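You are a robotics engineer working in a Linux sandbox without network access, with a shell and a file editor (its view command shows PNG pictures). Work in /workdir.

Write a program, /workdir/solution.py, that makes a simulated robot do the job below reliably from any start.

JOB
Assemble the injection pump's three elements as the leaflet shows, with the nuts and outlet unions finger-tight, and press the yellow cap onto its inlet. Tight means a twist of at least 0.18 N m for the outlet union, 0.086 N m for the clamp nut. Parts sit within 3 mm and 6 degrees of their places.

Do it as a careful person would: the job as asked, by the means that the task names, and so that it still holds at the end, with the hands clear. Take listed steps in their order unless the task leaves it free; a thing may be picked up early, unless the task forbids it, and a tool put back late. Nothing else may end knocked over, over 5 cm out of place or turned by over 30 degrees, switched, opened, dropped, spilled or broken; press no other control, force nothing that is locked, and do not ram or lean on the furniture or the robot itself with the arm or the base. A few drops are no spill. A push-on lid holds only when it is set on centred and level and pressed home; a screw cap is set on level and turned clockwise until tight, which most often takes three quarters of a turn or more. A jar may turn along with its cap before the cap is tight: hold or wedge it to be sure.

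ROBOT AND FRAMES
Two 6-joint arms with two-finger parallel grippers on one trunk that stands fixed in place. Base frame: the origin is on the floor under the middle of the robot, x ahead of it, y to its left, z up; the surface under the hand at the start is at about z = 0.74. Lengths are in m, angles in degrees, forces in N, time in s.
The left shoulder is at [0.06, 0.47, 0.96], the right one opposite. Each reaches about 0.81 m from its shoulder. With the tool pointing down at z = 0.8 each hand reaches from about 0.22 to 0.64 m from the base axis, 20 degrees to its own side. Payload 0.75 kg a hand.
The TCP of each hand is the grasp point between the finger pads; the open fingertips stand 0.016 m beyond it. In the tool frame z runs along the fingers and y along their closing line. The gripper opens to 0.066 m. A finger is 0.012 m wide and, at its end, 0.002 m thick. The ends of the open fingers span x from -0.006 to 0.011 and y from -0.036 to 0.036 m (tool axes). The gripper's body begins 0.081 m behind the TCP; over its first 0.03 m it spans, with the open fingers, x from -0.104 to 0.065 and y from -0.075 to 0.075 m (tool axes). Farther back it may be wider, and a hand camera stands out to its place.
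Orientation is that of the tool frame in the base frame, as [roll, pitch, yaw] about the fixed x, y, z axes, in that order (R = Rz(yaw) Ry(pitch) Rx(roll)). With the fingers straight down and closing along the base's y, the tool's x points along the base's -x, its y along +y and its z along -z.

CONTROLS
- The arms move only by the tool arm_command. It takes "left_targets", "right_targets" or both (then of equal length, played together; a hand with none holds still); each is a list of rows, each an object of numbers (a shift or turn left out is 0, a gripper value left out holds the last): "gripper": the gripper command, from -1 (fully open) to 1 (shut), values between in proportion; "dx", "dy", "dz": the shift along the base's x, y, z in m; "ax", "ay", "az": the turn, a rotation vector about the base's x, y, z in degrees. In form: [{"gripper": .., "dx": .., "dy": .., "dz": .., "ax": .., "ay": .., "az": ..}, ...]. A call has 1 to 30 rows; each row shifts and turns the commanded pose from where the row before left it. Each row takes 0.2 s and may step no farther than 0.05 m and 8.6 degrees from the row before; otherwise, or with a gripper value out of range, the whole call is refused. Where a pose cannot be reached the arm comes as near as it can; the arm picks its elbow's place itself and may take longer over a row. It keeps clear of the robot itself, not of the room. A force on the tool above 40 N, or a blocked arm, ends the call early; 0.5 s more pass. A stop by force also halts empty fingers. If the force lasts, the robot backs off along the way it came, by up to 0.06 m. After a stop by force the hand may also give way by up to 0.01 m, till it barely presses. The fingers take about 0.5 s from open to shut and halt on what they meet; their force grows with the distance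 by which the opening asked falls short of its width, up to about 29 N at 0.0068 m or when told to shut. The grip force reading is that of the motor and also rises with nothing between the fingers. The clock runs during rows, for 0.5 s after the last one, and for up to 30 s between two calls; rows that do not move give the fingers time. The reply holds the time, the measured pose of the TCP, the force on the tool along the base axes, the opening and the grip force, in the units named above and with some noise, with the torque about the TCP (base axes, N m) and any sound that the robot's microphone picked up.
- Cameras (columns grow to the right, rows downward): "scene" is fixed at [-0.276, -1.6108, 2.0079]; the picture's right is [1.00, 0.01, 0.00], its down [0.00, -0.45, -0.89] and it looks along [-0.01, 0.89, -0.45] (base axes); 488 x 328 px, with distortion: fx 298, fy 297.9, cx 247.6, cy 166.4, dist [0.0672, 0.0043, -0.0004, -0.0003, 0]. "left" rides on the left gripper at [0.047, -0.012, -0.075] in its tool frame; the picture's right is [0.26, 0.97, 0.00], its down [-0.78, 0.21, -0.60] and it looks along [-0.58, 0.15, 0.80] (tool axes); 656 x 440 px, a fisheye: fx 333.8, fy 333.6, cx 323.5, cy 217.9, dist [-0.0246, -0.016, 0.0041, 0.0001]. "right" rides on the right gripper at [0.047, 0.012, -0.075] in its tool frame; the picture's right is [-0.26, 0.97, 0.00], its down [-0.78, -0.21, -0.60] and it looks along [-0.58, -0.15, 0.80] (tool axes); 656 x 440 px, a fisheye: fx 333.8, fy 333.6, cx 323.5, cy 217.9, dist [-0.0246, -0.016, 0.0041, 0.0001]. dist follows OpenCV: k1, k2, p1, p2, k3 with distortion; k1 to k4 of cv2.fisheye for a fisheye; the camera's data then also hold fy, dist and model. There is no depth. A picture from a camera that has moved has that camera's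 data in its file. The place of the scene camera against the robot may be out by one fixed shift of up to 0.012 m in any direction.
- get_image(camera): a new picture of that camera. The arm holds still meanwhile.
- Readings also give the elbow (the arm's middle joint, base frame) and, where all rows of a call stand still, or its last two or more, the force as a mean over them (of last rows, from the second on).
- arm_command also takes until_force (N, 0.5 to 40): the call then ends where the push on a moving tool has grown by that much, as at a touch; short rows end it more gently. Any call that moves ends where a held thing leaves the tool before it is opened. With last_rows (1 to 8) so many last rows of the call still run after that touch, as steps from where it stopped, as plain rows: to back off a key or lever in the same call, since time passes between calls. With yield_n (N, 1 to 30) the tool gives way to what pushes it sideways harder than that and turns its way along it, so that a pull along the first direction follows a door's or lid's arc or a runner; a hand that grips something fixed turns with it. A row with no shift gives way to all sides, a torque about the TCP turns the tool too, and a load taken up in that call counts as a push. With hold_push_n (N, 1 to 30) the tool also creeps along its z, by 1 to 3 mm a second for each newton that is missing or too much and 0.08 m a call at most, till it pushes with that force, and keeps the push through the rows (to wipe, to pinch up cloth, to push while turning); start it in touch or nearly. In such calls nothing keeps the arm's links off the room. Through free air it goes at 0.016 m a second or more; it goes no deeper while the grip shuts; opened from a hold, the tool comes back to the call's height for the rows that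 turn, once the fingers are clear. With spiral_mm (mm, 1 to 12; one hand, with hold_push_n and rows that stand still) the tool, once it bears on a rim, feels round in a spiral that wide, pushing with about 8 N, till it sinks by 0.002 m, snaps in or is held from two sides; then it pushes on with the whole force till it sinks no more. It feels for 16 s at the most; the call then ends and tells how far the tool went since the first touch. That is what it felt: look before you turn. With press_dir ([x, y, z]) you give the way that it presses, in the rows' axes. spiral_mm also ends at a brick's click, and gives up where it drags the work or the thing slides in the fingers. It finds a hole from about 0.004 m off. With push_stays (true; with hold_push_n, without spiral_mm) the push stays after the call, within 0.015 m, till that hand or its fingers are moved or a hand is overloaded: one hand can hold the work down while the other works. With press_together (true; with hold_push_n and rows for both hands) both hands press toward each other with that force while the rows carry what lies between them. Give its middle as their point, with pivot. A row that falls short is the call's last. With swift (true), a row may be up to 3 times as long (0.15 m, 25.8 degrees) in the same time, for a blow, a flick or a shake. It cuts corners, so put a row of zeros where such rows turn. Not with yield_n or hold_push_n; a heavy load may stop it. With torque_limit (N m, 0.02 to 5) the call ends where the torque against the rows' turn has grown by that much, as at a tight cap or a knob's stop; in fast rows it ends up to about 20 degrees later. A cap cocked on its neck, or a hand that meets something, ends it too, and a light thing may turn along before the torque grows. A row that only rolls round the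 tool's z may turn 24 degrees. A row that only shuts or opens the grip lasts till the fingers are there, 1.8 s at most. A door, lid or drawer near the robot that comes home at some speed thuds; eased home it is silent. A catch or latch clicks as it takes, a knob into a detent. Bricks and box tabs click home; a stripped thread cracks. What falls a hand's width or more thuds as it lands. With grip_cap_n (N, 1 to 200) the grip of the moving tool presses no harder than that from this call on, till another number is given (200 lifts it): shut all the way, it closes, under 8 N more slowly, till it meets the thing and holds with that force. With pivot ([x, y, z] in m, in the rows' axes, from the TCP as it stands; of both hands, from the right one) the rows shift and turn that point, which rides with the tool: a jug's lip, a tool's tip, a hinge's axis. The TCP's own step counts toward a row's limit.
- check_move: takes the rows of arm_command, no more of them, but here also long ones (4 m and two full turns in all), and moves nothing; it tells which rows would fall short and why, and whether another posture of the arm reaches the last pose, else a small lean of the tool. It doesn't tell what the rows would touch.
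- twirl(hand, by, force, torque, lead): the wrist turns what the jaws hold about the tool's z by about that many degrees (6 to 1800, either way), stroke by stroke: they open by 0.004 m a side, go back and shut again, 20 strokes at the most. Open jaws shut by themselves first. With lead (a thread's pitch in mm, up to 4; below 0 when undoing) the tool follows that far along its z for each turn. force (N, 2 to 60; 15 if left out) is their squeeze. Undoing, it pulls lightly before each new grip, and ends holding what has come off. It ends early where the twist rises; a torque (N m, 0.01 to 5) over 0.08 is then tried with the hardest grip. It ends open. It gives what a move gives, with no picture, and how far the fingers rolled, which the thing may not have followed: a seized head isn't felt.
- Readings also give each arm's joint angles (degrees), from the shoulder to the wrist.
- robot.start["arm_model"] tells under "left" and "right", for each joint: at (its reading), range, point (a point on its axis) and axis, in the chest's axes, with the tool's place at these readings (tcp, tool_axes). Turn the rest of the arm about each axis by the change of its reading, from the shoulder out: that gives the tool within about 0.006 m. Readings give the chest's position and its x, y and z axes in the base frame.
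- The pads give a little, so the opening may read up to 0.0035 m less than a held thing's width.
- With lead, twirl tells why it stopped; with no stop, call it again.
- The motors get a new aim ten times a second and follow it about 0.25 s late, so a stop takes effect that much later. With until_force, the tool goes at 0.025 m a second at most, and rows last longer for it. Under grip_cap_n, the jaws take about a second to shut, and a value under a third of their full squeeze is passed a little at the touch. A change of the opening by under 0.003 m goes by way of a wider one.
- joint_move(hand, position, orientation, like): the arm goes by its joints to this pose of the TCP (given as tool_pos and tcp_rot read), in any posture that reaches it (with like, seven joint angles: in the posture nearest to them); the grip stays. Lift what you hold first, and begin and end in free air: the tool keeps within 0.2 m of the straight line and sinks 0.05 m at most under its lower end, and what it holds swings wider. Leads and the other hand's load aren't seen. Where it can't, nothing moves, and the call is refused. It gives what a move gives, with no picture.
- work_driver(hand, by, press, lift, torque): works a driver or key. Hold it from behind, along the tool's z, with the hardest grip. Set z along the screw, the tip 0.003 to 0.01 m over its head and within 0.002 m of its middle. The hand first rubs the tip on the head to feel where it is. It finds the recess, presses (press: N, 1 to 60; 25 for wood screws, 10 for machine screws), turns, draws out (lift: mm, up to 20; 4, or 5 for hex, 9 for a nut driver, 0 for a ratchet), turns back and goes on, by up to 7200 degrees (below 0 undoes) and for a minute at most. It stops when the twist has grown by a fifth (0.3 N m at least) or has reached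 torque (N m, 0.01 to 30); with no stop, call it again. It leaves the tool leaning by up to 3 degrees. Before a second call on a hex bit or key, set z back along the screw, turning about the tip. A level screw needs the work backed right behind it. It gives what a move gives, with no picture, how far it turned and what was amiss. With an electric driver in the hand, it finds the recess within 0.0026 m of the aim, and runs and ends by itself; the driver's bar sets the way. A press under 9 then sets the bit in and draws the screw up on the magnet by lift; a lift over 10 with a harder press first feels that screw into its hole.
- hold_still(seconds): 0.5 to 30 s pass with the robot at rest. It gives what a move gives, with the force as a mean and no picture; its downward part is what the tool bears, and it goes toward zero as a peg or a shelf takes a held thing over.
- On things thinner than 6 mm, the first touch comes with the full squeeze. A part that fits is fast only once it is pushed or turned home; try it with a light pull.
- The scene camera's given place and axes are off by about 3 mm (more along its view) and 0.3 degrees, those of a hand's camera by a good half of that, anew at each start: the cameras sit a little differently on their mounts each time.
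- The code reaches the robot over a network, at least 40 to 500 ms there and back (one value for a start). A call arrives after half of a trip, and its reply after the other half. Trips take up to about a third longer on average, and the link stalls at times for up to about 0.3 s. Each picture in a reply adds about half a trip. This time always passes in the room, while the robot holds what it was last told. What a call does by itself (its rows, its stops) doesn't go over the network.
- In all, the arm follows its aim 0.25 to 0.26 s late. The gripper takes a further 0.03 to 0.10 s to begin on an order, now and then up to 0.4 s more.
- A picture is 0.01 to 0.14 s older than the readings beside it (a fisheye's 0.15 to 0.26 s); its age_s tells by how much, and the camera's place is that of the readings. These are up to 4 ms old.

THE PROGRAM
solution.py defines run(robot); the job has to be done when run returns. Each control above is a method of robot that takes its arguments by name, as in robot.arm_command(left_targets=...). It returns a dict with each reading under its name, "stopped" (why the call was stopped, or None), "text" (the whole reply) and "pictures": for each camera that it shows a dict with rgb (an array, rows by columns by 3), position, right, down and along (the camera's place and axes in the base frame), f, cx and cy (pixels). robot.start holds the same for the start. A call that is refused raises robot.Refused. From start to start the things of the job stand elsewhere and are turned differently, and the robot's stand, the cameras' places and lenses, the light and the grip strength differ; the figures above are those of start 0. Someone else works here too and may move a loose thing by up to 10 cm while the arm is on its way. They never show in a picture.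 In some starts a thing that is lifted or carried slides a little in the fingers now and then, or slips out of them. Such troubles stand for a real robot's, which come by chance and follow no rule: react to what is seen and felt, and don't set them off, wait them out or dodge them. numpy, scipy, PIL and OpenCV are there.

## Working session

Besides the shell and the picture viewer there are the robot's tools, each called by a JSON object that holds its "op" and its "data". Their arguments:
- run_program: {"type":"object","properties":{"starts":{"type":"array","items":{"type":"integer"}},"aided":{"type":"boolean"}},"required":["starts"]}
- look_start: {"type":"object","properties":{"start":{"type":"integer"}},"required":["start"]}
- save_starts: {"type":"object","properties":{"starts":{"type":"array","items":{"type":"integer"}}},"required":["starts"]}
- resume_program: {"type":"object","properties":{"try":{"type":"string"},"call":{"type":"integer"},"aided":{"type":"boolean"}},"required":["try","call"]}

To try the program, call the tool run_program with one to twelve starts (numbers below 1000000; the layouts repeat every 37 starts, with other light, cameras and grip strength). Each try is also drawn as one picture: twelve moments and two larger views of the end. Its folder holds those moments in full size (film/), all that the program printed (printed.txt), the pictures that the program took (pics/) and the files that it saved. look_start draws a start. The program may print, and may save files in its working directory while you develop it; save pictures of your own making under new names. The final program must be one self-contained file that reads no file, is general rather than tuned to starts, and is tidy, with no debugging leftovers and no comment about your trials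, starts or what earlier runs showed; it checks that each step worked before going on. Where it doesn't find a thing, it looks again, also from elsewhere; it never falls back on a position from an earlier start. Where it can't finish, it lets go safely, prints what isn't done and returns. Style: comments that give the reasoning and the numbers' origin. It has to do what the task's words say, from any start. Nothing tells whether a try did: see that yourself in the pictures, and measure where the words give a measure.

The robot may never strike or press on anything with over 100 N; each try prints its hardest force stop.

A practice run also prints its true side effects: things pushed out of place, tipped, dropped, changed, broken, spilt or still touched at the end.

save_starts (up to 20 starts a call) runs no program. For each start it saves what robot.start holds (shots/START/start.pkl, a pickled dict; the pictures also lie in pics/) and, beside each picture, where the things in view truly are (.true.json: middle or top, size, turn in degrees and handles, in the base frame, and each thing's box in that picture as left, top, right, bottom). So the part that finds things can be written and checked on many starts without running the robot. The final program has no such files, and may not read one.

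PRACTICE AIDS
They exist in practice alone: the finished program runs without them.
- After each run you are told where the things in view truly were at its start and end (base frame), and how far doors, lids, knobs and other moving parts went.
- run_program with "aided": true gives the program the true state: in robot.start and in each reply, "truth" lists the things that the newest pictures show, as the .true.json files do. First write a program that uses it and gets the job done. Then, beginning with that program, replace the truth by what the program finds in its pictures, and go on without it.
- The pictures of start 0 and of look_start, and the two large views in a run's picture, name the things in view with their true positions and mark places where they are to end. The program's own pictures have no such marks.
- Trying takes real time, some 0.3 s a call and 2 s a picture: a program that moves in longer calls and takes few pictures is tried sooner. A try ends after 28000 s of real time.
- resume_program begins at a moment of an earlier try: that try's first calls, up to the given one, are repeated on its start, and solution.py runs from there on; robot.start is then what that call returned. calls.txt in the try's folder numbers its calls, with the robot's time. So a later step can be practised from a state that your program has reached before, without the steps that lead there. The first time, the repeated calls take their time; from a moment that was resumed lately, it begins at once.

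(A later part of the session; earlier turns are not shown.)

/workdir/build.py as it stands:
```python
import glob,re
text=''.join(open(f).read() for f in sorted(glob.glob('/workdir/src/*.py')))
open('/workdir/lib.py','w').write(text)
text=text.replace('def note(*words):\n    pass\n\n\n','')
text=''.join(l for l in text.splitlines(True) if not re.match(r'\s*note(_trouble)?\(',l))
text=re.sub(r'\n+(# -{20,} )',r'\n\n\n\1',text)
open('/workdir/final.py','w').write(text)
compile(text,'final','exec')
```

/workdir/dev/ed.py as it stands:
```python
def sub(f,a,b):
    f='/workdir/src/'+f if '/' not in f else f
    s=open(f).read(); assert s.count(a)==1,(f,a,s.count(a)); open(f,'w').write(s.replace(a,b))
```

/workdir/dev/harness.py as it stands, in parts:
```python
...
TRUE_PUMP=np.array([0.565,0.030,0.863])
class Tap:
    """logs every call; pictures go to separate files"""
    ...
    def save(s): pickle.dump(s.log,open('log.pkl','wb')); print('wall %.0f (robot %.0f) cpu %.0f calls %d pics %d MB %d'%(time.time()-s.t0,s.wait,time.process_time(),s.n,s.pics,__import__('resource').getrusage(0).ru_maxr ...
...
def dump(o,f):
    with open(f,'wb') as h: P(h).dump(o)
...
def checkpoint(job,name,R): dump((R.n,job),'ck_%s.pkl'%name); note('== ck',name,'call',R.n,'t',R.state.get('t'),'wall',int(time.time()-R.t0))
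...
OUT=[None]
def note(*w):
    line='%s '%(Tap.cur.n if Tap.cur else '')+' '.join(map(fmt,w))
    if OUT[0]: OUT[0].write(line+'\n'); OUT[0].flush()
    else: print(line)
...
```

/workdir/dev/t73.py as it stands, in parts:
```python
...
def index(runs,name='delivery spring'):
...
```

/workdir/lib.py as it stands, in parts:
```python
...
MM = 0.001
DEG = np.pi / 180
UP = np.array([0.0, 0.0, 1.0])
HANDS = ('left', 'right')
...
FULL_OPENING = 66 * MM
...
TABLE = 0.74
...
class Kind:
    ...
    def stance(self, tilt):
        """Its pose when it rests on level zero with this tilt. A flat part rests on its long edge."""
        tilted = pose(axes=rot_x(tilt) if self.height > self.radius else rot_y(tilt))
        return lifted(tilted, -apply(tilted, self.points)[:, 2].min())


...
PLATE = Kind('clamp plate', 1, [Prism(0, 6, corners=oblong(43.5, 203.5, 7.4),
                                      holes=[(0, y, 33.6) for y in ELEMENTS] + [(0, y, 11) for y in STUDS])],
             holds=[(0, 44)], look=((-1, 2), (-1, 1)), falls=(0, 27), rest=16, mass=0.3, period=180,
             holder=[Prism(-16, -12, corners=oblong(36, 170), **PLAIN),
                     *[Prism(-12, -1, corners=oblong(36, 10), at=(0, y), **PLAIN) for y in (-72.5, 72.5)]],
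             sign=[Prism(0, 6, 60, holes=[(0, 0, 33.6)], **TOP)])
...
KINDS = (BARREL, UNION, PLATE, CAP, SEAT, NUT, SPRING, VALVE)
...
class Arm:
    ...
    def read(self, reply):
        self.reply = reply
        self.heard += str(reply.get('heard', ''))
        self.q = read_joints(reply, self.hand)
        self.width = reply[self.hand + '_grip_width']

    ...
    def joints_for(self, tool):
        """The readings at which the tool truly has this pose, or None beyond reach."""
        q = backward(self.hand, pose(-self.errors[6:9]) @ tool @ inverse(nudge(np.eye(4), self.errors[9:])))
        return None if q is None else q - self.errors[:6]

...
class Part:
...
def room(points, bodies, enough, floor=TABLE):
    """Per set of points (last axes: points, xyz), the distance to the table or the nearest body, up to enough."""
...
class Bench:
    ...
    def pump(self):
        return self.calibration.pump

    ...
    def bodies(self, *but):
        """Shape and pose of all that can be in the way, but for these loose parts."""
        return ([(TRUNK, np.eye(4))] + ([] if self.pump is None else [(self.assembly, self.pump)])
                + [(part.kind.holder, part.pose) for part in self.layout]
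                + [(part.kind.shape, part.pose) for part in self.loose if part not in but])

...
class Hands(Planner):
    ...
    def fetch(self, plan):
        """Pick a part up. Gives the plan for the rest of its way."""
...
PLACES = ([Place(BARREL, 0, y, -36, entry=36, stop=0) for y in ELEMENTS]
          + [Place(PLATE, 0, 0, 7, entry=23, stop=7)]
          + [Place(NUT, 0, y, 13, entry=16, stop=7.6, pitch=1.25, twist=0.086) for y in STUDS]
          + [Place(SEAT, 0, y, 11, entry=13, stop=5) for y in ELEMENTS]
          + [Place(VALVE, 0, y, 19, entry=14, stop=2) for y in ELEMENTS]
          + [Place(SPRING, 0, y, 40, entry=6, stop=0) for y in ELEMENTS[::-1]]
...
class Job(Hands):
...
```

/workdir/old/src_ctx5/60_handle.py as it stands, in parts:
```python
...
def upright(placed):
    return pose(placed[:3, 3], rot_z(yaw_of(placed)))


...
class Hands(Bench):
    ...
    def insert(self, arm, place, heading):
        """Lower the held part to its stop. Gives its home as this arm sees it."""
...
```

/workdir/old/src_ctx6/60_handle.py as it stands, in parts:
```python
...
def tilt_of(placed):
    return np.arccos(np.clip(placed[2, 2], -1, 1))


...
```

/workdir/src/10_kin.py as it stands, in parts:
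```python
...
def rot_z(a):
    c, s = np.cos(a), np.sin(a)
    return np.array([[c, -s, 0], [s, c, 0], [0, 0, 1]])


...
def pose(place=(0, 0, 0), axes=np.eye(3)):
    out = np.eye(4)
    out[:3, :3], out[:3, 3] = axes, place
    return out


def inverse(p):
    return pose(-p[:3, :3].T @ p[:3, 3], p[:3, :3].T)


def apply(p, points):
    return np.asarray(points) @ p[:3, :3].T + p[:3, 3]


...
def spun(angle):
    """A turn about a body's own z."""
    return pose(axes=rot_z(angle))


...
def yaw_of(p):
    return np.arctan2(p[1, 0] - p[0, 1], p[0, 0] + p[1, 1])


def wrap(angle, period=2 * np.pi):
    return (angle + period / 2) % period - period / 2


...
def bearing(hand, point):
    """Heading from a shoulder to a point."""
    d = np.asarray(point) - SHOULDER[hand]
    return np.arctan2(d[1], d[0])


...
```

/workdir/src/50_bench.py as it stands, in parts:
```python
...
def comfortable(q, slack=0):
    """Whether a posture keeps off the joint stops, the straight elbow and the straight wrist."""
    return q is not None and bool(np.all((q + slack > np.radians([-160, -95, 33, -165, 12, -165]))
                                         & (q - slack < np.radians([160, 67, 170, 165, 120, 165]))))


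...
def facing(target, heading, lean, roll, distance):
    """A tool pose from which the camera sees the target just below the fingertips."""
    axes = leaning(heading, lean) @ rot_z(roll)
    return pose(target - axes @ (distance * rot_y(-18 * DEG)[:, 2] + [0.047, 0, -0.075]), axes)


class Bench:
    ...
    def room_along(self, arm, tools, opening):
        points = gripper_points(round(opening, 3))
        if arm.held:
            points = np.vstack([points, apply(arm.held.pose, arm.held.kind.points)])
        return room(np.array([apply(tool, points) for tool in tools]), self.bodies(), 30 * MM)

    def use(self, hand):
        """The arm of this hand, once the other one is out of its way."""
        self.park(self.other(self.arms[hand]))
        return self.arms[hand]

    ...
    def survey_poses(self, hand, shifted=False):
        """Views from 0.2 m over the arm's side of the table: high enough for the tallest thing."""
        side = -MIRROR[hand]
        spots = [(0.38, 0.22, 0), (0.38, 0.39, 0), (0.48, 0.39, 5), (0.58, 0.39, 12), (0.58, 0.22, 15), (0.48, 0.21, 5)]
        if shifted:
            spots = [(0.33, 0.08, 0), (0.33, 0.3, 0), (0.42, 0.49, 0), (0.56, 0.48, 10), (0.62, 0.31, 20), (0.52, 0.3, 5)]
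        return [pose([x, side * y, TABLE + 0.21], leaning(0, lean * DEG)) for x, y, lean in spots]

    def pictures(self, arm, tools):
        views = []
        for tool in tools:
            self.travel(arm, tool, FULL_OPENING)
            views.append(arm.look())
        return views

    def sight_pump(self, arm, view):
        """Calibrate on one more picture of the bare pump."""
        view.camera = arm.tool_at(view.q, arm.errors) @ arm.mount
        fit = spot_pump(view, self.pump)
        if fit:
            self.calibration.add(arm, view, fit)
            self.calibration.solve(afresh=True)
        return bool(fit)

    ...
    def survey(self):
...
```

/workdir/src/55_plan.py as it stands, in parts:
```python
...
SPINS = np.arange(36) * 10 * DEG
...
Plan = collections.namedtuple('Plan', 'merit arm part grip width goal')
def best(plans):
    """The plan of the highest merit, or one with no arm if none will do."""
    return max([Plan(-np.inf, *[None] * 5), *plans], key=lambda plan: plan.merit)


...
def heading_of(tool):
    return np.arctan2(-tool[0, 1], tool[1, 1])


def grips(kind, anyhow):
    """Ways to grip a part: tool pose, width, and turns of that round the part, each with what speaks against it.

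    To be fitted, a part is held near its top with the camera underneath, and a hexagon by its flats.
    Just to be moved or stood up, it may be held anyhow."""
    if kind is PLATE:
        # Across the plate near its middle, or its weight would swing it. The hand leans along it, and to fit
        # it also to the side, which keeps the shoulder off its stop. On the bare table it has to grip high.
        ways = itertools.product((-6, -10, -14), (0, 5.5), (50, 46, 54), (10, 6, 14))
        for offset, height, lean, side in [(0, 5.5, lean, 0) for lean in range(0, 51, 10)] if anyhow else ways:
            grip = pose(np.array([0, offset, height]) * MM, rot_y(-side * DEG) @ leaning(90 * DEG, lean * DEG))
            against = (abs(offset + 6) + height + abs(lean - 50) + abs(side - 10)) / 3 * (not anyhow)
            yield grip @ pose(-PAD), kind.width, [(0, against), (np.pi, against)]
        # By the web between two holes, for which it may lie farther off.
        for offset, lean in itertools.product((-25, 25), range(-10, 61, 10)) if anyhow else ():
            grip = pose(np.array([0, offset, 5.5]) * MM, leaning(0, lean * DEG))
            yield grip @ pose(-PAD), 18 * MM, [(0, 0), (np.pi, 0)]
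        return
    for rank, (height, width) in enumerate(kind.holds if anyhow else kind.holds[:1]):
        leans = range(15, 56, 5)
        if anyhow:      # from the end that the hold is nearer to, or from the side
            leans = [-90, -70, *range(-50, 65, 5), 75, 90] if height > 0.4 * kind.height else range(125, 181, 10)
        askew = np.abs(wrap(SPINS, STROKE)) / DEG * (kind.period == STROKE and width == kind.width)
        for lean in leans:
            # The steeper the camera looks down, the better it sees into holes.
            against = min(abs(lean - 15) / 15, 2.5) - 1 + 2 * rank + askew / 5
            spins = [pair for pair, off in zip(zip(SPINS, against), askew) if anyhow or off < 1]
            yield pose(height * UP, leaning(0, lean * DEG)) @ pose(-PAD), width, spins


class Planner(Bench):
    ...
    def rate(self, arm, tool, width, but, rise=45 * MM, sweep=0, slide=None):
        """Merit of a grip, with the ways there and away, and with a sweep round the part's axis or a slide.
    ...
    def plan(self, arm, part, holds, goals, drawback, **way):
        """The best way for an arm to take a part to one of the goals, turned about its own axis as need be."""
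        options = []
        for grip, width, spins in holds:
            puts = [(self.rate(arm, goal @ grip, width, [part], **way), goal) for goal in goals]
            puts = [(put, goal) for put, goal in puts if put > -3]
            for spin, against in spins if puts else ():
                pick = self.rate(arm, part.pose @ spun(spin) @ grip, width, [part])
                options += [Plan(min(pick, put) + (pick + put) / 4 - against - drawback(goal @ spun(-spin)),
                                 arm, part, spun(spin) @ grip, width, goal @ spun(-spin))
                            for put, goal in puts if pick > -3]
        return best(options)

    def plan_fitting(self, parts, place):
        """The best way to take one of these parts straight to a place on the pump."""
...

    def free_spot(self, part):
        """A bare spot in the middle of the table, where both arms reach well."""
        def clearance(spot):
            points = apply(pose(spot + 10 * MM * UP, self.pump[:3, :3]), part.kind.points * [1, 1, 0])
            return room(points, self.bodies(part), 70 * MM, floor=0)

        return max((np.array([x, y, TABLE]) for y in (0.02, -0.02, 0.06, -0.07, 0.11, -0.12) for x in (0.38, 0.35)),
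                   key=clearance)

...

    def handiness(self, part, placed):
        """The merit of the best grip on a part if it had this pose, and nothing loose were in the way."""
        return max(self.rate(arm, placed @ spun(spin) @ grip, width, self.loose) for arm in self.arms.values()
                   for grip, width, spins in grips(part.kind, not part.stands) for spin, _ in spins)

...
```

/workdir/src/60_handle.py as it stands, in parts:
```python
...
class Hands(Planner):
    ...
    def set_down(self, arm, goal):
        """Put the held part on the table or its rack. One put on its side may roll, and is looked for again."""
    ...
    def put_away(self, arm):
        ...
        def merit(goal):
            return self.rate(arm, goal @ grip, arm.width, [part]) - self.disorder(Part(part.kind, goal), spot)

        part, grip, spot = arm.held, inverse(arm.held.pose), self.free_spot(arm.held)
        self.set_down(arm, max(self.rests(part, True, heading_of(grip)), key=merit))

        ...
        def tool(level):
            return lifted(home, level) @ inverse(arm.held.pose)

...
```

```bash
cd /workdir && python3 - <<'E'
import sys; sys.path.insert(0,'dev')
from ed import sub
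s=open('src/55_plan.py').read()
a=s.index('    def free_spot'); b=s.index('    def handiness')
s=s[:a]+'''    def free_spots(self, part):
        """Two bare spots: one in the middle, which both arms reach, and one that is handier for the nearer arm."""
        def clearance(spot):
            points = apply(pose(spot + 10 * MM * UP, self.pump[:3, :3]), part.kind.points * [1, 1, 0])
            return room(points, self.bodies(part), 70 * MM, floor=0)

        return [max((np.array([x, side + y, TABLE]) for y in (0.02, -0.02, 0.06, -0.07, 0.11, -0.12)
                     for x in (0.38, 0.35)), key=clearance) for side in (0, np.copysign(0.23, self.focus[1]))]

    def rests(self, kind, spots, fallen, spin=0):
        """Poses in which a part that is gripped with this spin can be put down.

        If a fallen one cannot be turned quite upright, it may be left to rock back from 0.6 of the tilt at
        which it would tip, or go on its side. The plate has its rack, where the fingers can reach below it."""
        stances = [np.eye(4)]
        if fallen and kind is not PLATE:
            rock = 0.6 * np.arctan2(kind.shape[0].extent, kind.height / 2)
            stances += [kind.stance(tilt) @ spun(-90 * DEG - spin) for tilt in (rock, -rock, tilt_of(kind.stances[1]))]
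        return ([pose(spot, self.pump[:3, :3] @ rot_z(yaw)) @ pose(Part(kind, stance).middle * (UP - 1)) @ stance
                 for spot in spots[:1 + fallen] for stance in stances for yaw in SPINS[::2]]
                + [rack.pose @ spun(half) for rack in self.layout if rack.kind is kind is PLATE for half in (0, np.pi)])

    def disorder(self, part, spots):
        """How far a part is from handy. That is upright at the first spot and turned as on the pump, or on its rack.

        On its side, it best lies with its foot pointing away from the robot."""
        if any(rack.kind is part.kind is PLATE and np.linalg.norm(rack.middle - part.middle) < 3 * MM
               for rack in self.layout):
            return -4
        away = 2 * [*(np.linalg.norm((part.middle - spots)[:, :2], axis=1) < 40 * MM), True].index(True)
        askew = part.kind.keyed * abs(wrap(yaw_of(inverse(self.pump) @ part.pose), np.pi)) / (15 * DEG)
        if tilt_of(part.pose) < 45 * DEG:
            return away + askew + 3 * (tilt_of(part.pose) > 5 * DEG)
        return away + 16 + 4 * part.pose[0, 2] + 12 * (tilt_of(part.pose) > 135 * DEG)

    def plan_shift(self, part):
        """The best way to make a part handier. It may take a step on its side to get upright."""
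        def drawback(goal):
            disorder = self.disorder(Part(part.kind, goal), spots)
            return disorder if disorder < present - 1 else np.inf

        spots = self.free_spots(part, part.middle)
        present = np.inf if part.pose[2, 3] > self.pump[2, 3] - 50 * MM else self.disorder(part, spots)
        goals = self.rests(part.kind, spots, fallen=not part.stands) if present > 1 else []
        return best(self.plan(arm, part, grips(part.kind, True), goals, drawback) for arm in self.arms.values())

'''+s[b:]
s=s.replace('def free_spots(self, part):','def free_spots(self, part, near):').replace('self.focus[1]','near[1]')
open('src/55_plan.py','w').write(s)
sub('55_plan.py','''            leans = [-90, -70, *range(-50, 65, 5), 75, 90] if''','''            leans = [-90, -75, *range(-60, 75, 5), 80, 90] if''')
sub('55_plan.py','''            puts = [(self.rate(arm, goal @ grip, width, [part], **way), goal) for goal in goals]
            puts = [(put, goal) for put, goal in puts if put > -3]
            for spin, against in spins if puts else ():
                pick = self.rate(arm, part.pose @ spun(spin) @ grip, width, [part])
                options += [Plan(min(pick, put) + (pick + put) / 4 - against - drawback(goal @ spun(-spin)),
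                                 arm, part, spun(spin) @ grip, width, goal @ spun(-spin))
                            for put, goal in puts if pick > -3]
''','''            picks = [(self.rate(arm, part.pose @ spun(spin) @ grip, width, [part]), spin, against)
                     for spin, against in spins]
            for goal in goals if max(picks)[0] > -3 else ():
                put = self.rate(arm, goal @ grip, width, [part], **way)
                options += [Plan(min(pick, put) + (pick + put) / 4 - against - drawback(goal @ spun(-spin)),
                                 arm, part, spun(spin) @ grip, width, goal @ spun(-spin))
                            for pick, spin, against in picks if min(pick, put) > -3]
''')
sub('60_handle.py','''self.disorder(Part(part.kind, goal), spot)

        part, grip, spot = arm.held, inverse(arm.held.pose), self.free_spot(arm.held)
        self.set_down(arm, max(self.rests(part, True, heading_of(grip)), key=merit))''','''self.disorder(Part(part.kind, goal), spots)

        part, grip, spots = arm.held, inverse(arm.held.pose), self.free_spots(arm.held, arm.tool[:3, 3])
        self.set_down(arm, max(self.rests(part.kind, spots, True, heading_of(grip)), key=merit))''')
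E
python3 build.py; export OMP_NUM_THREADS=1 OPENBLAS_NUM_THREADS=1; (timeout 200 python3 dev/t92.py SEAT,NUT 1 10 > /tmp/a.txt 2>&1 &) ; timeout 200 python3 dev/t92.py VALVE 1 12 | grep -v '[0-9] FIT'; timeout 100 python3 dev/t92.py UNION,BARREL 1 5;  cat /tmp/a.txt
```

```text
 valve 23 10 [446. 187.] top -57 room 30 [l -1.6 pick 1.8 w12 ->9] UP 1s
 valve 26 11 [517. 307.] top -57 room 1 [l -5.9 pick -2.0 w12 ->9] UP 1s
 valve 20 9 [474. 260.] top -103 room 9 [l 1.1 pick 0.6 w12 ->0] UP 3s
 union 23 16 [320. -24.] top -57 room 30 [r 5.9 pick 6.0 w22 ->0] UP 7s
 union 26 15 [ 585. -214.] top -145 room 1 [r 4.3 pick 7.4 w14 ->0] UP 6s
 union 22 16 [ 433. -177.] top -7 room 30 FIT 3.3 0s
 union 22 17 [ 586. -174.] top -152 room 15 [r 5.8 pick 6.0 w22 ->0] UP 7s
 union 26 15 [ 552. -228.] top 151 room 20 [r 5.7 pick 6.1 w22 ->0] UP 8s
barrel 26 2 [563. 208.] top 14 room 15 [l 4.2 pick 7.1 w30 ->12] UP 1s
barrel 22 0 [589. 396.] top -166 room 8 FIT 5.1 0s
barrel 21 2 [597. 203.] top -83 room 8 [l -12.0 pick 3.7 w22 ->82] [l 7.7 pick 6.0 w30 ->0] UP 4s
barrel 20 2 [737. 280.] top -106 room 26 NONE 0s
barrel 29 2 [789. 199.] top -175 room 30 NONE 0s
e seat 23 7 [540. 235.] top -57 room 5 [l -15.1 pick 0.9 w22 ->102] [l -0.4 pick 6.0 w15 ->27] UP 1s
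e seat 26 6 [458. 242.] top -145 room 6 [l 2.7 pick 6.0 w15 ->27] UP 1s
e seat 22 7 [433. 385.] top -7 room 30 [l 6.6 pick 7.9 w15 ->27] UP 1s
e seat 22 8 [567. 296.] top -57 room 30 [l 1.3 pick 5.6 w15 ->27] UP 1s
e seat 21 7 [546. 323.] top -151 room 22 [l 2.2 pick 5.5 w15 ->27] UP 2s
e seat 21 8 [584. 398.] top 152 room 30 [l 4.7 pick 6.7 w15 ->27] UP 2s
e seat 21 7 [516. 382.] top -78 room 2 [l -7.8 pick 6.3 w22 ->102] [r 4.7 pick 5.9 w15 ->27] UP 2s
e seat 20 8 [610. 172.] top -166 room 1 NONE 2s
e seat 21 8 [581. 308.] top 16 room 30 [l 2.1 pick 4.9 w15 ->27] UP 1s
e seat 25 7 [537. 264.] top -120 room 11 [l -3.2 pick 0.2 w15 ->27] UP 1s
mp nut 22 4 [ 636. -497.] top 114 room 30 [r -1.1 pick 6.0 w14 ->36] UP 2s
mp nut 23 5 [ 531. -497.] top -108 room 30 [r -1.2 pick 6.0 w14 ->36] UP 2s
mp nut 23 5 [ 599. -408.] top -74 room 26 [r -1.2 pick 6.0 w14 ->36] UP 2s
mp nut 29 5 [ 417. -226.] top 71 room 30 [r -0.1 pick 5.4 w14 ->36] UP 1s
mp nut 25 5 [ 503. -481.] top 145 room 30 [r -1.2 pick 6.0 w14 ->36] UP 1s
mp nut 20 5 [ 626. -315.] top 37 room 1 [r -11.8 pick 3.0 w18 ->104] [l 2.7 pick 4.4 w14 ->36] UP 2s
mp nut 25 4 [ 532. -406.] top -133 room 30 [r -1.2 pick 6.0 w14 ->36] UP 1s
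mp nut 22 4 [ 561. -413.] top -167 room 30 [r -1.1 pick 4.4 w14 ->36] UP 1s
mp nut 22 4 [ 627. -421.] top 47 room 30 [r -0.9 pick 3.0 w14 ->36] UP 1s
mp nut 20 4 [ 448. -420.] top -35 room 30 [r 0.1 pick 5.4 w14 ->36] UP 1s
```

```bash
cd /workdir && python3 - <<'E'
import sys; sys.path.insert(0,'dev')
from ed import sub
sub('55_plan.py','''it may be left to rock back from 0.6 of the tilt at
        which it would tip, or go on its side.''','''it may be left to rock back from well short of
        where it would tip, or go on its side.''')
sub('55_plan.py','rock = 0.6 * np.arctan2(kind.shape[0].extent, kind.height / 2)','rock = 0.75 * (np.arctan2(kind.shape[0].extent, kind.height / 2) - 8 * DEG)')
sub('55_plan.py','3 * (tilt_of(part.pose) > 5 * DEG)','3 * (tilt_of(part.pose) > 3 * DEG)')
sub('50_bench.py','''    def sight_pump(self''','''    def close_views(self, spot):
        """Pictures of a spot from up to three sides, each from as near as the things round it allow."""
        def possible(tool):
            return comfortable(arm.joints_for(tool)) and self.room_along(arm, [tool], FULL_OPENING) > 20 * MM

        arm = self.use('left' if spot[1] > 0 else 'right')
        sides = [[facing(spot, bearing(arm.hand, spot) + swing * DEG, lean * DEG, 0, distance)
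                  for distance in (0.16, 0.19, 0.22) for lean in range(abs(swing) // 3, 50, 15)] for swing in (-45, 0, 45)]
        return self.pictures(arm, [tool for tools in sides for tool in itertools.islice(filter(possible, tools), 1)])

    def sight_pump(self''')
E
python3 build.py; cat > dev/collect.py <<'E'
from harness import *
def collect(robot):
    n=int(os.getcwd().split('start')[-1]); rs=np.random.RandomState(n)
    OUT[0]=open('notes.txt','w'); R=Tap(robot); Tap.job=B=Job(R)
    try:
        B.survey(); checkpoint(B,'survey',R); B.unfound={}
        for k in ([4,12,13]+[5]*(n%2)+[6,9,10]+[7,18][n%2:][:1]):
            place=PLACES[4 if k==5 else k]; parts=[p for p in B.loose if p.kind is place.kind]
            plan=B.plan_fitting([parts[rs.randint(len(parts))]],place)
            if not plan.arm: continue
            try:
                Tap.drop=rs.uniform(0.12,0.5); B.insert(B.fetch(plan),place)
            except Trouble as e: note('T',str(e))
            plan.arm.held=None
        posts=[(hand,tool) for hand in HANDS for tool in B.survey_poses(hand)+B.survey_poses(hand,True)]
        checkpoint(B,'dropped',R); V=[]
        for hand,tool in posts: V+=B.pictures(B.use(hand),[tool])
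        checkpoint(B,'hunted',R); T={}
        for v in V:
            for t in v.truth or []: T[tuple(np.round(np.array(t['centre'])/0.004))]=t
        todo=[]
        for t in T.values():
            K=[k for k in KINDS if k.name.split()[-1]==t['name'].split()[-1]]
            p=apply(B.pump,np.array(t['centre'])-TRUE_PUMP)
            if K and not any(q.kind is K[0] and np.linalg.norm(q.middle-p)<0.007 for q in B.loose) and not any(np.linalg.norm(p-x[1])<0.006 for x in todo): todo.append((K[0].name,p,t))
        out=[]
        for name,p,t in sorted(todo,key=lambda x:x[1][1])[:9]:
            try: vs=B.close_views(p+np.r_[rs.randn(2)*0.003,0]) if p[2]>0.7 else []
            except Trouble as e: note('T',str(e)); vs=[]
            out.append((name,p,t,[v.n for v in vs])); print(name[-6:],(p*1000).round(),t.get('tilt'),len(vs),end='; ')
        pickle.dump(out,open('fallen.pkl','wb'))
    finally: R.save()
E
cat > solution.py <<'E'
import sys; sys.path[:0]=['/workdir','/workdir/dev']
from collect import *
def run(robot):
    collect(robot)
E
```

```text
(no output)
```

{"op": "run_program", "data": {"starts": [57,58,59,60,61,62,63,65], "aided": true}}

```text
start 57: the program ran to its end; ended at 517 s after 307 calls; force stops 0; side effects: none; picture: runs/046_start57/film.png
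truly, at the start (base frame, m): flanged barrel middle [0.65, 0.363, 0.776], turned -90.0 degrees; valve seat middle [0.442, 0.236, 0.751], turned -78.0 degrees; delivery spring middle [0.489, -0.21, 0.755], turned -81.0 degrees; flanged barrel middle [0.65, 0.305, 0.776], turned -90.0 degrees; valve seat middle [0.536, 0.313, 0.751], turned -93.0 degrees; delivery valve middle [0.495, 0.295, 0.759], turned -90.0 degrees; delivery spring middle [0.497, -0.268, 0.755], turned -69.0 degrees; flanged barrel middle [0.65, 0.247, 0.776], turned -90.0 degrees; valve seat middle [0.667, 0.15, 0.751], turned -64.0 degrees; delivery valve middle [0.495, 0.237, 0.759], turned -90.0 degrees; delivery spring middle [0.495, -0.308, 0.755], turned -90.0 degrees; clamp plate middle [0.65, -0.28, 0.759], turned -90.0 degrees; outlet union middle [0.579, -0.204, 0.769], turned -63.0 degrees; outlet union middle [0.566, -0.26, 0.769], turned -98.0 degrees; outlet union middle [0.566, -0.321, 0.769], turned -106.0 degrees; clamp nut middle [0.413, -0.401, 0.746], turned -68.0 degrees
truly, at the end (base frame, m): valve seat middle [0.442, 0.236, 0.751], turned -78.0 degrees; delivery valve middle [0.42, 0.382, 0.746], turned -131.0 degrees; delivery spring middle [0.361, -0.186, 0.749], turned -63.0 degrees; flanged barrel middle [0.65, 0.305, 0.776], turned -90.0 degrees; delivery valve middle [0.395, 0.302, 0.746], turned -91.0 degrees; delivery spring middle [0.439, -0.324, 0.749], turned -70.0 degrees; valve seat middle [0.667, 0.15, 0.751], turned -64.0 degrees; delivery valve middle [0.495, 0.237, 0.759], turned -90.0 degrees; delivery spring middle [0.495, -0.308, 0.755], turned -90.0 degrees; clamp plate middle [0.65, -0.28, 0.759], turned -90.0 degrees; outlet union middle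 [0.579, -0.204, 0.769], turned -63.0 degrees; outlet union middle [0.566, -0.26, 0.769], turned -98.0 degrees; outlet union middle [0.566, -0.321, 0.769], turned -106.0 degrees; clamp nut middle [0.39, -0.35, 0.745], turned -105.0 degrees; clamp nut middle [0.486, -0.399, 0.746], turned -91.0 degrees; dust cap middle [0.578, 0.381, 0.75], turned -126.0 degrees
mp nut [ 487. -401.  748.] 0 3; mp nut [ 391. -351.  746.] 180 3; spring [ 440. -325.  751.] 0 3; spring [ 364. -186.  750.] 180 3; e seat [615. 226. 750.] 102 3;  valve [403. 301. 747.] 79 3; st cap [586. 378. 751.] 90 3;  valve [428. 381. 747.] 79 3; wall 490 (robot 455) cpu 24 calls 307 pics 87 MB 323

start 58: the program ran to its end; ended at 508 s after 292 calls; force stops 0; side effects: none; picture: runs/046_start58/film.png
truly, at the start (base frame, m): flanged barrel middle [0.65, 0.363, 0.776], turned -90.0 degrees; valve seat middle [0.555, 0.337, 0.751], turned -110.0 degrees; delivery valve middle [0.495, 0.353, 0.759], turned -90.0 degrees; delivery spring middle [0.495, -0.191, 0.755], turned -76.0 degrees; flanged barrel middle [0.65, 0.305, 0.776], turned -90.0 degrees; valve seat middle [0.437, 0.264, 0.751], turned -116.0 degrees; delivery valve middle [0.495, 0.295, 0.759], turned -90.0 degrees; delivery spring middle [0.489, -0.227, 0.755], turned -89.0 degrees; flanged barrel middle [0.65, 0.247, 0.776], turned -90.0 degrees; valve seat middle [0.558, 0.211, 0.751], turned -54.0 degrees; delivery valve middle [0.495, 0.237, 0.759], turned -90.0 degrees; delivery spring middle [0.494, -0.295, 0.755], turned -78.0 degrees; clamp plate middle [0.65, -0.28, 0.759], turned -90.0 degrees; outlet union middle [0.597, -0.197, 0.769], turned -100.0 degrees; outlet union middle [0.594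, -0.283, 0.769], turned -71.0 degrees; outlet union middle [0.545, -0.229, 0.769], turned -82.0 degrees
truly, at the end (base frame, m): flanged barrel middle [0.65, 0.363, 0.776], turned -90.0 degrees; valve seat middle [0.555, 0.337, 0.751], turned -110.0 degrees; delivery valve middle [0.495, 0.353, 0.759], turned -90.0 degrees; delivery spring middle [0.403, -0.213, 0.749], turned -6.0 degrees; flanged barrel middle [0.65, 0.305, 0.776], turned -90.0 degrees; valve seat middle [0.397, 0.269, 0.751], turned -122.0 degrees; delivery valve middle [0.469, 0.287, 0.746], turned -133.0 degrees; flanged barrel middle [0.65, 0.247, 0.776], turned -90.0 degrees; valve seat middle [0.53, 0.193, 0.751], turned 28.0 degrees; delivery valve middle [0.417, 0.208, 0.746], turned 168.0 degrees; delivery spring middle [0.392, -0.244, 0.746], turned -112.0 degrees; clamp plate middle [0.65, -0.28, 0.759], turned -90.0 degrees; outlet union middle [0.597, -0.197, 0.769], turned -100.0 degrees; outlet union middle [0.594, -0.283, 0.769], turned -71.0 degrees; outlet union middle [0.545, -0.229, 0.769], turned -82.0 degrees; clamp nut middle [0.545, -0.332, 0.746], turned -122.0 degrees
mp nut [ 521. -392.  747.] 0 3; spring [ 391. -246.  747.] 90 3; spring [ 402. -215.  750.] 180 3; e seat [532. 190. 752.] 180 3;  valve [419. 206. 747.] 79 3; e seat [399. 267. 752.] 0 3;  valve [471. 284. 747.] 79 3; wall 463 (robot 432) cpu 24 calls 292 pics 82 MB 323

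start 59: the program ran to its end; ended at 459 s after 313 calls; force stops 0; side effects: none; picture: runs/046_start59/film.png
truly, at the start (base frame, m): flanged barrel middle [0.65, 0.363, 0.776], turned -90.0 degrees; valve seat middle [0.584, 0.342, 0.751], turned -80.0 degrees; delivery valve middle [0.495, 0.353, 0.759], turned -90.0 degrees; delivery spring middle [0.486, -0.197, 0.755], turned -89.0 degrees; flanged barrel middle [0.65, 0.305, 0.776], turned -90.0 degrees; valve seat middle [0.541, 0.28, 0.751], turned -117.0 degrees; delivery valve middle [0.495, 0.295, 0.759], turned -90.0 degrees; delivery spring middle [0.496, -0.25, 0.755], turned -89.0 degrees; flanged barrel middle [0.65, 0.247, 0.776], turned -90.0 degrees; valve seat middle [0.464, 0.193, 0.751], turned -61.0 degrees; delivery valve middle [0.495, 0.237, 0.759], turned -90.0 degrees; delivery spring middle [0.499, -0.289, 0.755], turned -76.0 degrees; clamp plate middle [0.65, -0.28, 0.759], turned -90.0 degrees; outlet union middle [0.544, -0.201, 0.769], turned -98.0 degrees; outlet union middle [0.58, -0.259, 0.769], turned -83.0 degrees; outlet union middle [0.585, -0.322, 0.769], turned -102.0 degrees
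truly, at the end (base frame, m): flanged barrel middle [0.65, 0.363, 0.776], turned -90.0 degrees; valve seat middle [0.456, 0.354, 0.749], turned 76.0 degrees; delivery valve middle [0.495, 0.353, 0.759], turned -90.0 degrees; flanged barrel middle [0.65, 0.305, 0.776], turned -90.0 degrees; valve seat middle [0.541, 0.28, 0.751], turned -117.0 degrees; delivery valve middle [0.44, 0.338, 0.746], turned -43.0 degrees; delivery spring middle [0.426, -0.358, 0.749], turned -90.0 degrees; flanged barrel middle [0.65, 0.247, 0.776], turned -90.0 degrees; valve seat middle [0.464, 0.193, 0.751], turned -61.0 degrees; delivery valve middle [0.473, 0.246, 0.746], turned 156.0 degrees; delivery spring middle [0.449, -0.333, 0.746], turned -31.0 degrees; clamp plate middle [0.65, -0.28, 0.759], turned -90.0 degrees; outlet union middle [0.544, -0.201, 0.769], turned -98.0 degrees; outlet union middle [0.58, -0.259, 0.769], turned -83.0 degrees; outlet union middle [0.585, -0.322, 0.769], turned -102.0 degrees; clamp nut middle [0.615, -0.426, 0.746], turned -84.0 degrees
mp nut [ 618. -421.  747.] 0 3; spring [ 429. -354.  750.] 0 3; spring [ 452. -329.  747.] 90 3; mp nut [ 526. -291.  746.] 180 3;  valve [474. 251. 746.] 79 3; st cap [443. 303. 748.] 0 3;  valve [441. 342. 746.] 89 3; e seat [457. 358. 749.] 101 3; wall 440 (robot 415) cpu 23 calls 313 pics 87 MB 323

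start 60: the program ran to its end; ended at 548 s after 288 calls; force stops 0; side effects: none; picture: runs/046_start60/film.png
truly, at the start (base frame, m): flanged barrel middle [0.65, 0.363, 0.776], turned -90.0 degrees; delivery valve middle [0.495, 0.353, 0.759], turned -90.0 degrees; delivery spring middle [0.489, -0.213, 0.755], turned -74.0 degrees; flanged barrel middle [0.65, 0.305, 0.776], turned -90.0 degrees; valve seat middle [0.588, 0.286, 0.751], turned -91.0 degrees; delivery valve middle [0.495, 0.295, 0.759], turned -90.0 degrees; delivery spring middle [0.488, -0.259, 0.755], turned -89.0 degrees; flanged barrel middle [0.65, 0.247, 0.776], turned -90.0 degrees; valve seat middle [0.582, 0.206, 0.751], turned -91.0 degrees; delivery valve middle [0.495, 0.237, 0.759], turned -90.0 degrees; delivery spring middle [0.49, -0.316, 0.755], turned -97.0 degrees; clamp plate middle [0.65, -0.28, 0.759], turned -90.0 degrees; outlet union middle [0.451, -0.145, 0.769], turned -77.0 degrees; outlet union middle [0.556, -0.255, 0.769], turned -99.0 degrees; outlet union middle [0.594, -0.343, 0.769], turned -84.0 degrees; clamp nut middle [0.46, -0.369, 0.746], turned -53.0 degrees
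truly, at the end (base frame, m): flanged barrel middle [0.65, 0.363, 0.776], turned -90.0 degrees; valve seat middle [0.617, 0.374, 0.751], turned -75.0 degrees; delivery valve middle [0.495, 0.353, 0.759], turned -90.0 degrees; flanged barrel middle [0.65, 0.305, 0.776], turned -90.0 degrees; flanged barrel middle [0.65, 0.247, 0.776], turned -90.0 degrees; delivery spring middle [0.406, -0.392, 0.746], turned -40.0 degrees; clamp plate middle [0.65, -0.28, 0.759], turned -90.0 degrees; outlet union middle [0.451, -0.145, 0.769], turned -77.0 degrees; outlet union middle [0.556, -0.255, 0.769], turned -99.0 degrees; outlet union middle [0.594, -0.343, 0.769], turned -84.0 degrees; clamp nut middle [0.46, -0.369, 0.746], turned -53.0 degrees; clamp nut middle [0.535, -0.389, 0.746], turned -78.0 degrees; dust cap middle [0.473, 0.435, 0.748], turned -75.0 degrees; leaflet middle [0.82, 0.046, 0.873], turned -82.0 degrees
spring [ 406. -395.  748.] 90 3; mp nut [ 535. -394.  748.] 0 3; spring [ 436. -271.  748.] 90 3;  valve [423. 239. 747.] 79 3;  valve [464. 289. 747.] 79 3; e seat [420. 330. 750.] 102 3; e seat [632. 367. 752.] 180 3; wall 486 (robot 452) cpu 23 calls 288 pics 82 MB 323

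start 61: the program ran to its end; ended at 465 s after 300 calls; force stops 0; side effects: none; picture: runs/046_start61/film.png
truly, at the start (base frame, m): flanged barrel middle [0.65, 0.363, 0.776], turned -90.0 degrees; valve seat middle [0.574, 0.367, 0.751], turned -79.0 degrees; delivery valve middle [0.495, 0.353, 0.759], turned -90.0 degrees; delivery spring middle [0.493, -0.209, 0.755], turned -86.0 degrees; flanged barrel middle [0.65, 0.305, 0.776], turned -90.0 degrees; valve seat middle [0.577, 0.197, 0.751], turned -95.0 degrees; delivery valve middle [0.495, 0.295, 0.759], turned -90.0 degrees; delivery spring middle [0.499, -0.271, 0.755], turned -87.0 degrees; flanged barrel middle [0.65, 0.247, 0.776], turned -90.0 degrees; valve seat middle [0.564, 0.254, 0.751], turned -103.0 degrees; delivery valve middle [0.495, 0.237, 0.759], turned -90.0 degrees; delivery spring middle [0.495, -0.308, 0.755], turned -90.0 degrees; clamp plate middle [0.65, -0.28, 0.759], turned -90.0 degrees; outlet union middle [0.573, -0.185, 0.769], turned -79.0 degrees; outlet union middle [0.55, -0.281, 0.769], turned -107.0 degrees; outlet union middle [0.597, -0.301, 0.769], turned -84.0 degrees
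truly, at the end (base frame, m): flanged barrel middle [0.65, 0.363, 0.776], turned -90.0 degrees; valve seat middle [0.574, 0.367, 0.751], turned -79.0 degrees; delivery valve middle [0.483, 0.194, 0.746], turned -153.0 degrees; flanged barrel middle [0.65, 0.305, 0.776], turned -90.0 degrees; delivery valve middle [0.495, 0.237, 0.759], turned -90.0 degrees; delivery spring middle [0.416, -0.125, 0.746], turned 145.0 degrees; clamp plate middle [0.65, -0.28, 0.759], turned -90.0 degrees; outlet union middle [0.573, -0.185, 0.769], turned -79.0 degrees; outlet union middle [0.55, -0.281, 0.769], turned -107.0 degrees; outlet union middle [0.597, -0.301, 0.769], turned -84.0 degrees; clamp nut middle [0.372, -0.387, 0.746], turned -27.0 degrees; clamp nut middle [0.713, -0.342, 0.748], turned -124.0 degrees; dust cap middle [0.603, 0.44, 0.748], turned -107.0 degrees
mp nut [ 381. -383.  747.] 0 3; mp nut [ 721. -334.  749.] 95 3; spring [ 478. -191.  750.] 0 3; spring [ 421. -120.  747.] 90 3;  valve [484. 199. 747.] 79 3; e seat [270. 303. 752.] 0 0;  valve [389. 317. 747.] 79 3; st cap [601. 447. 749.] 0 3; wall 428 (robot 399) cpu 24 calls 300 pics 84 MB 322

start 62: the program ran to its end; ended at 494 s after 287 calls; force stops 0; side effects: none; picture: runs/046_start62/film.png
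truly, at the start (base frame, m): flanged barrel middle [0.65, 0.363, 0.776], turned -90.0 degrees; valve seat middle [0.565, 0.368, 0.751], turned -71.0 degrees; delivery valve middle [0.495, 0.353, 0.759], turned -90.0 degrees; delivery spring middle [0.502, -0.203, 0.755], turned -95.0 degrees; flanged barrel middle [0.65, 0.305, 0.776], turned -90.0 degrees; valve seat middle [0.452, 0.259, 0.751], turned -71.0 degrees; delivery valve middle [0.495, 0.295, 0.759], turned -90.0 degrees; delivery spring middle [0.5, -0.236, 0.755], turned -95.0 degrees; flanged barrel middle [0.65, 0.247, 0.776], turned -90.0 degrees; valve seat middle [0.593, 0.283, 0.751], turned -92.0 degrees; delivery valve middle [0.495, 0.237, 0.759], turned -90.0 degrees; delivery spring middle [0.503, -0.282, 0.755], turned -75.0 degrees; clamp plate middle [0.65, -0.28, 0.759], turned -90.0 degrees; outlet union middle [0.553, -0.215, 0.769], turned -87.0 degrees; outlet union middle [0.593, -0.267, 0.769], turned -73.0 degrees; outlet union middle [0.546, -0.316, 0.769], turned -90.0 degrees
truly, at the end (base frame, m): flanged barrel middle [0.65, 0.363, 0.776], turned -90.0 degrees; valve seat middle [0.485, 0.403, 0.751], turned -34.0 degrees; delivery valve middle [0.423, 0.378, 0.746], turned -140.0 degrees; flanged barrel middle [0.65, 0.305, 0.776], turned -90.0 degrees; valve seat middle [0.448, 0.261, 0.751], turned -71.0 degrees; delivery valve middle [0.495, 0.295, 0.759], turned -90.0 degrees; delivery spring middle [0.44, -0.333, 0.746], turned -21.0 degrees; flanged barrel middle [0.65, 0.247, 0.776], turned -90.0 degrees; valve seat middle [0.593, 0.283, 0.751], turned -92.0 degrees; delivery valve middle [0.474, 0.276, 0.746], turned 5.0 degrees; clamp plate middle [0.65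, -0.28, 0.759], turned -90.0 degrees; outlet union middle [0.553, -0.215, 0.769], turned -87.0 degrees; outlet union middle [0.593, -0.267, 0.769], turned -73.0 degrees; outlet union middle [0.546, -0.316, 0.769], turned -90.0 degrees; clamp nut middle [0.42, -0.363, 0.746], turned -68.0 degrees; clamp nut middle [0.403, -0.428, 0.745], turned 109.0 degrees
mp nut [ 406. -431.  745.] 180 3; spring [ 444. -336.  746.] 90 3; spring [ 391. -307.  749.] 180 3; e seat [454. 258. 751.] 0 3;  valve [480. 273. 746.] 80 3;  valve [430. 375. 746.] 79 3; e seat [492. 400. 751.] 0 3; wall 463 (robot 431) cpu 24 calls 287 pics 82 MB 323

start 63: the program ran to its end; ended at 492 s after 299 calls; force stops 0; side effects: none; picture: runs/046_start63/film.png
truly, at the start (base frame, m): flanged barrel middle [0.65, 0.363, 0.776], turned -90.0 degrees; valve seat middle [0.456, 0.252, 0.751], turned -98.0 degrees; delivery valve middle [0.495, 0.353, 0.759], turned -90.0 degrees; delivery spring middle [0.495, -0.192, 0.755], turned -90.0 degrees; flanged barrel middle [0.65, 0.305, 0.776], turned -90.0 degrees; valve seat middle [0.445, 0.182, 0.751], turned -120.0 degrees; delivery valve middle [0.495, 0.295, 0.759], turned -90.0 degrees; delivery spring middle [0.488, -0.267, 0.755], turned -90.0 degrees; flanged barrel middle [0.65, 0.247, 0.776], turned -90.0 degrees; valve seat middle [0.538, 0.241, 0.751], turned -82.0 degrees; delivery valve middle [0.495, 0.237, 0.759], turned -90.0 degrees; delivery spring middle [0.489, -0.298, 0.755], turned -89.0 degrees; clamp plate middle [0.65, -0.28, 0.759], turned -90.0 degrees; outlet union middle [0.581, -0.188, 0.769], turned -94.0 degrees; outlet union middle [0.581, -0.243, 0.769], turned -82.0 degrees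; outlet union middle [0.598, -0.299, 0.769], turned -94.0 degrees
truly, at the end (base frame, m): flanged barrel middle [0.65, 0.363, 0.776], turned -90.0 degrees; delivery valve middle [0.495, 0.353, 0.759], turned -90.0 degrees; delivery spring middle [0.392, -0.198, 0.746], turned -90.0 degrees; flanged barrel middle [0.65, 0.305, 0.776], turned -90.0 degrees; flanged barrel middle [0.65, 0.247, 0.776], turned -90.0 degrees; valve seat middle [0.538, 0.241, 0.751], turned -82.0 degrees; clamp plate middle [0.65, -0.28, 0.759], turned -90.0 degrees; outlet union middle [0.581, -0.188, 0.769], turned -94.0 degrees; outlet union middle [0.581, -0.243, 0.769], turned -82.0 degrees; outlet union middle [0.598, -0.299, 0.769], turned -94.0 degrees; clamp nut middle [0.479, -0.384, 0.746], turned -80.0 degrees; clamp nut middle [0.376, -0.354, 0.746], turned -102.0 degrees; dust cap middle [0.521, 0.409, 0.748], turned -102.0 degrees; leaflet middle [0.869, 0.161, 0.873], turned -80.0 degrees
mp nut [ 477. -385.  748.] 0 3; mp nut [ 374. -355.  748.] 0 3; spring [ 466. -317.  751.] 0 3; spring [ 390. -199.  748.] 90 3;  valve [440. 224. 748.] 79 3;  valve [421. 305. 748.] 79 3; e seat [356. 337. 753.] 0 3; st cap [518. 408. 750.] 0 3; wall 450 (robot 417) cpu 24 calls 299 pics 86 MB 323

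start 65: the program ran to its end; ended at 574 s after 315 calls; force stops 0; side effects: none; picture: runs/046_start65/film.png
truly, at the start (base frame, m): flanged barrel middle [0.65, 0.363, 0.776], turned -90.0 degrees; valve seat middle [0.444, 0.344, 0.751], turned -108.0 degrees; delivery spring middle [0.501, -0.212, 0.755], turned -91.0 degrees; flanged barrel middle [0.65, 0.305, 0.776], turned -90.0 degrees; valve seat middle [0.674, 0.193, 0.751], turned -130.0 degrees; delivery valve middle [0.495, 0.295, 0.759], turned -90.0 degrees; delivery spring middle [0.493, -0.279, 0.755], turned -89.0 degrees; flanged barrel middle [0.65, 0.247, 0.776], turned -90.0 degrees; valve seat middle [0.55, 0.255, 0.751], turned -91.0 degrees; delivery valve middle [0.495, 0.237, 0.759], turned -90.0 degrees; delivery spring middle [0.486, -0.306, 0.755], turned -86.0 degrees; clamp plate middle [0.65, -0.28, 0.759], turned -90.0 degrees; outlet union middle [0.564, -0.187, 0.769], turned -86.0 degrees; outlet union middle [0.56, -0.235, 0.769], turned -87.0 degrees; outlet union middle [0.443, -0.267, 0.769], turned -95.0 degrees; clamp nut middle [0.448, -0.35, 0.746], turned -123.0 degrees
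truly, at the end (base frame, m): flanged barrel middle [0.65, 0.363, 0.776], turned -90.0 degrees; valve seat middle [0.444, 0.344, 0.751], turned -108.0 degrees; delivery valve middle [0.436, 0.228, 0.746], turned 64.0 degrees; flanged barrel middle [0.65, 0.305, 0.776], turned -90.0 degrees; delivery valve middle [0.495, 0.295, 0.759], turned -90.0 degrees; flanged barrel middle [0.65, 0.247, 0.776], turned -90.0 degrees; delivery spring middle [0.486, -0.306, 0.755], turned -86.0 degrees; clamp plate middle [0.65, -0.28, 0.759], turned -90.0 degrees; outlet union middle [0.564, -0.187, 0.769], turned -86.0 degrees; outlet union middle [0.56, -0.235, 0.769], turned -87.0 degrees; outlet union middle [0.443, -0.267, 0.769], turned -95.0 degrees; clamp nut middle [0.571, -0.333, 0.748], turned -91.0 degrees; clamp nut middle [0.348, -0.361, 0.746], turned -94.0 degrees; dust cap middle [0.521, 0.406, 0.748], turned 170.0 degrees; leaflet middle [0.821, 0.133, 0.873], turned -91.0 degrees
mp nut [ 348. -363.  747.] 0 3; mp nut [ 572. -337.  749.] 106 3; spring [ 500. -275.  756.] 0 3; spring [ 497. -212.  756.] 0 3;  valve [441. 226. 747.] 79 3;  valve [386. 242. 747.] 89 3; e seat [367. 314. 750.] 102 3; st cap [528. 403. 749.] 180 3; wall 505 (robot 476) cpu 25 calls 315 pics 87 MB 325
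```

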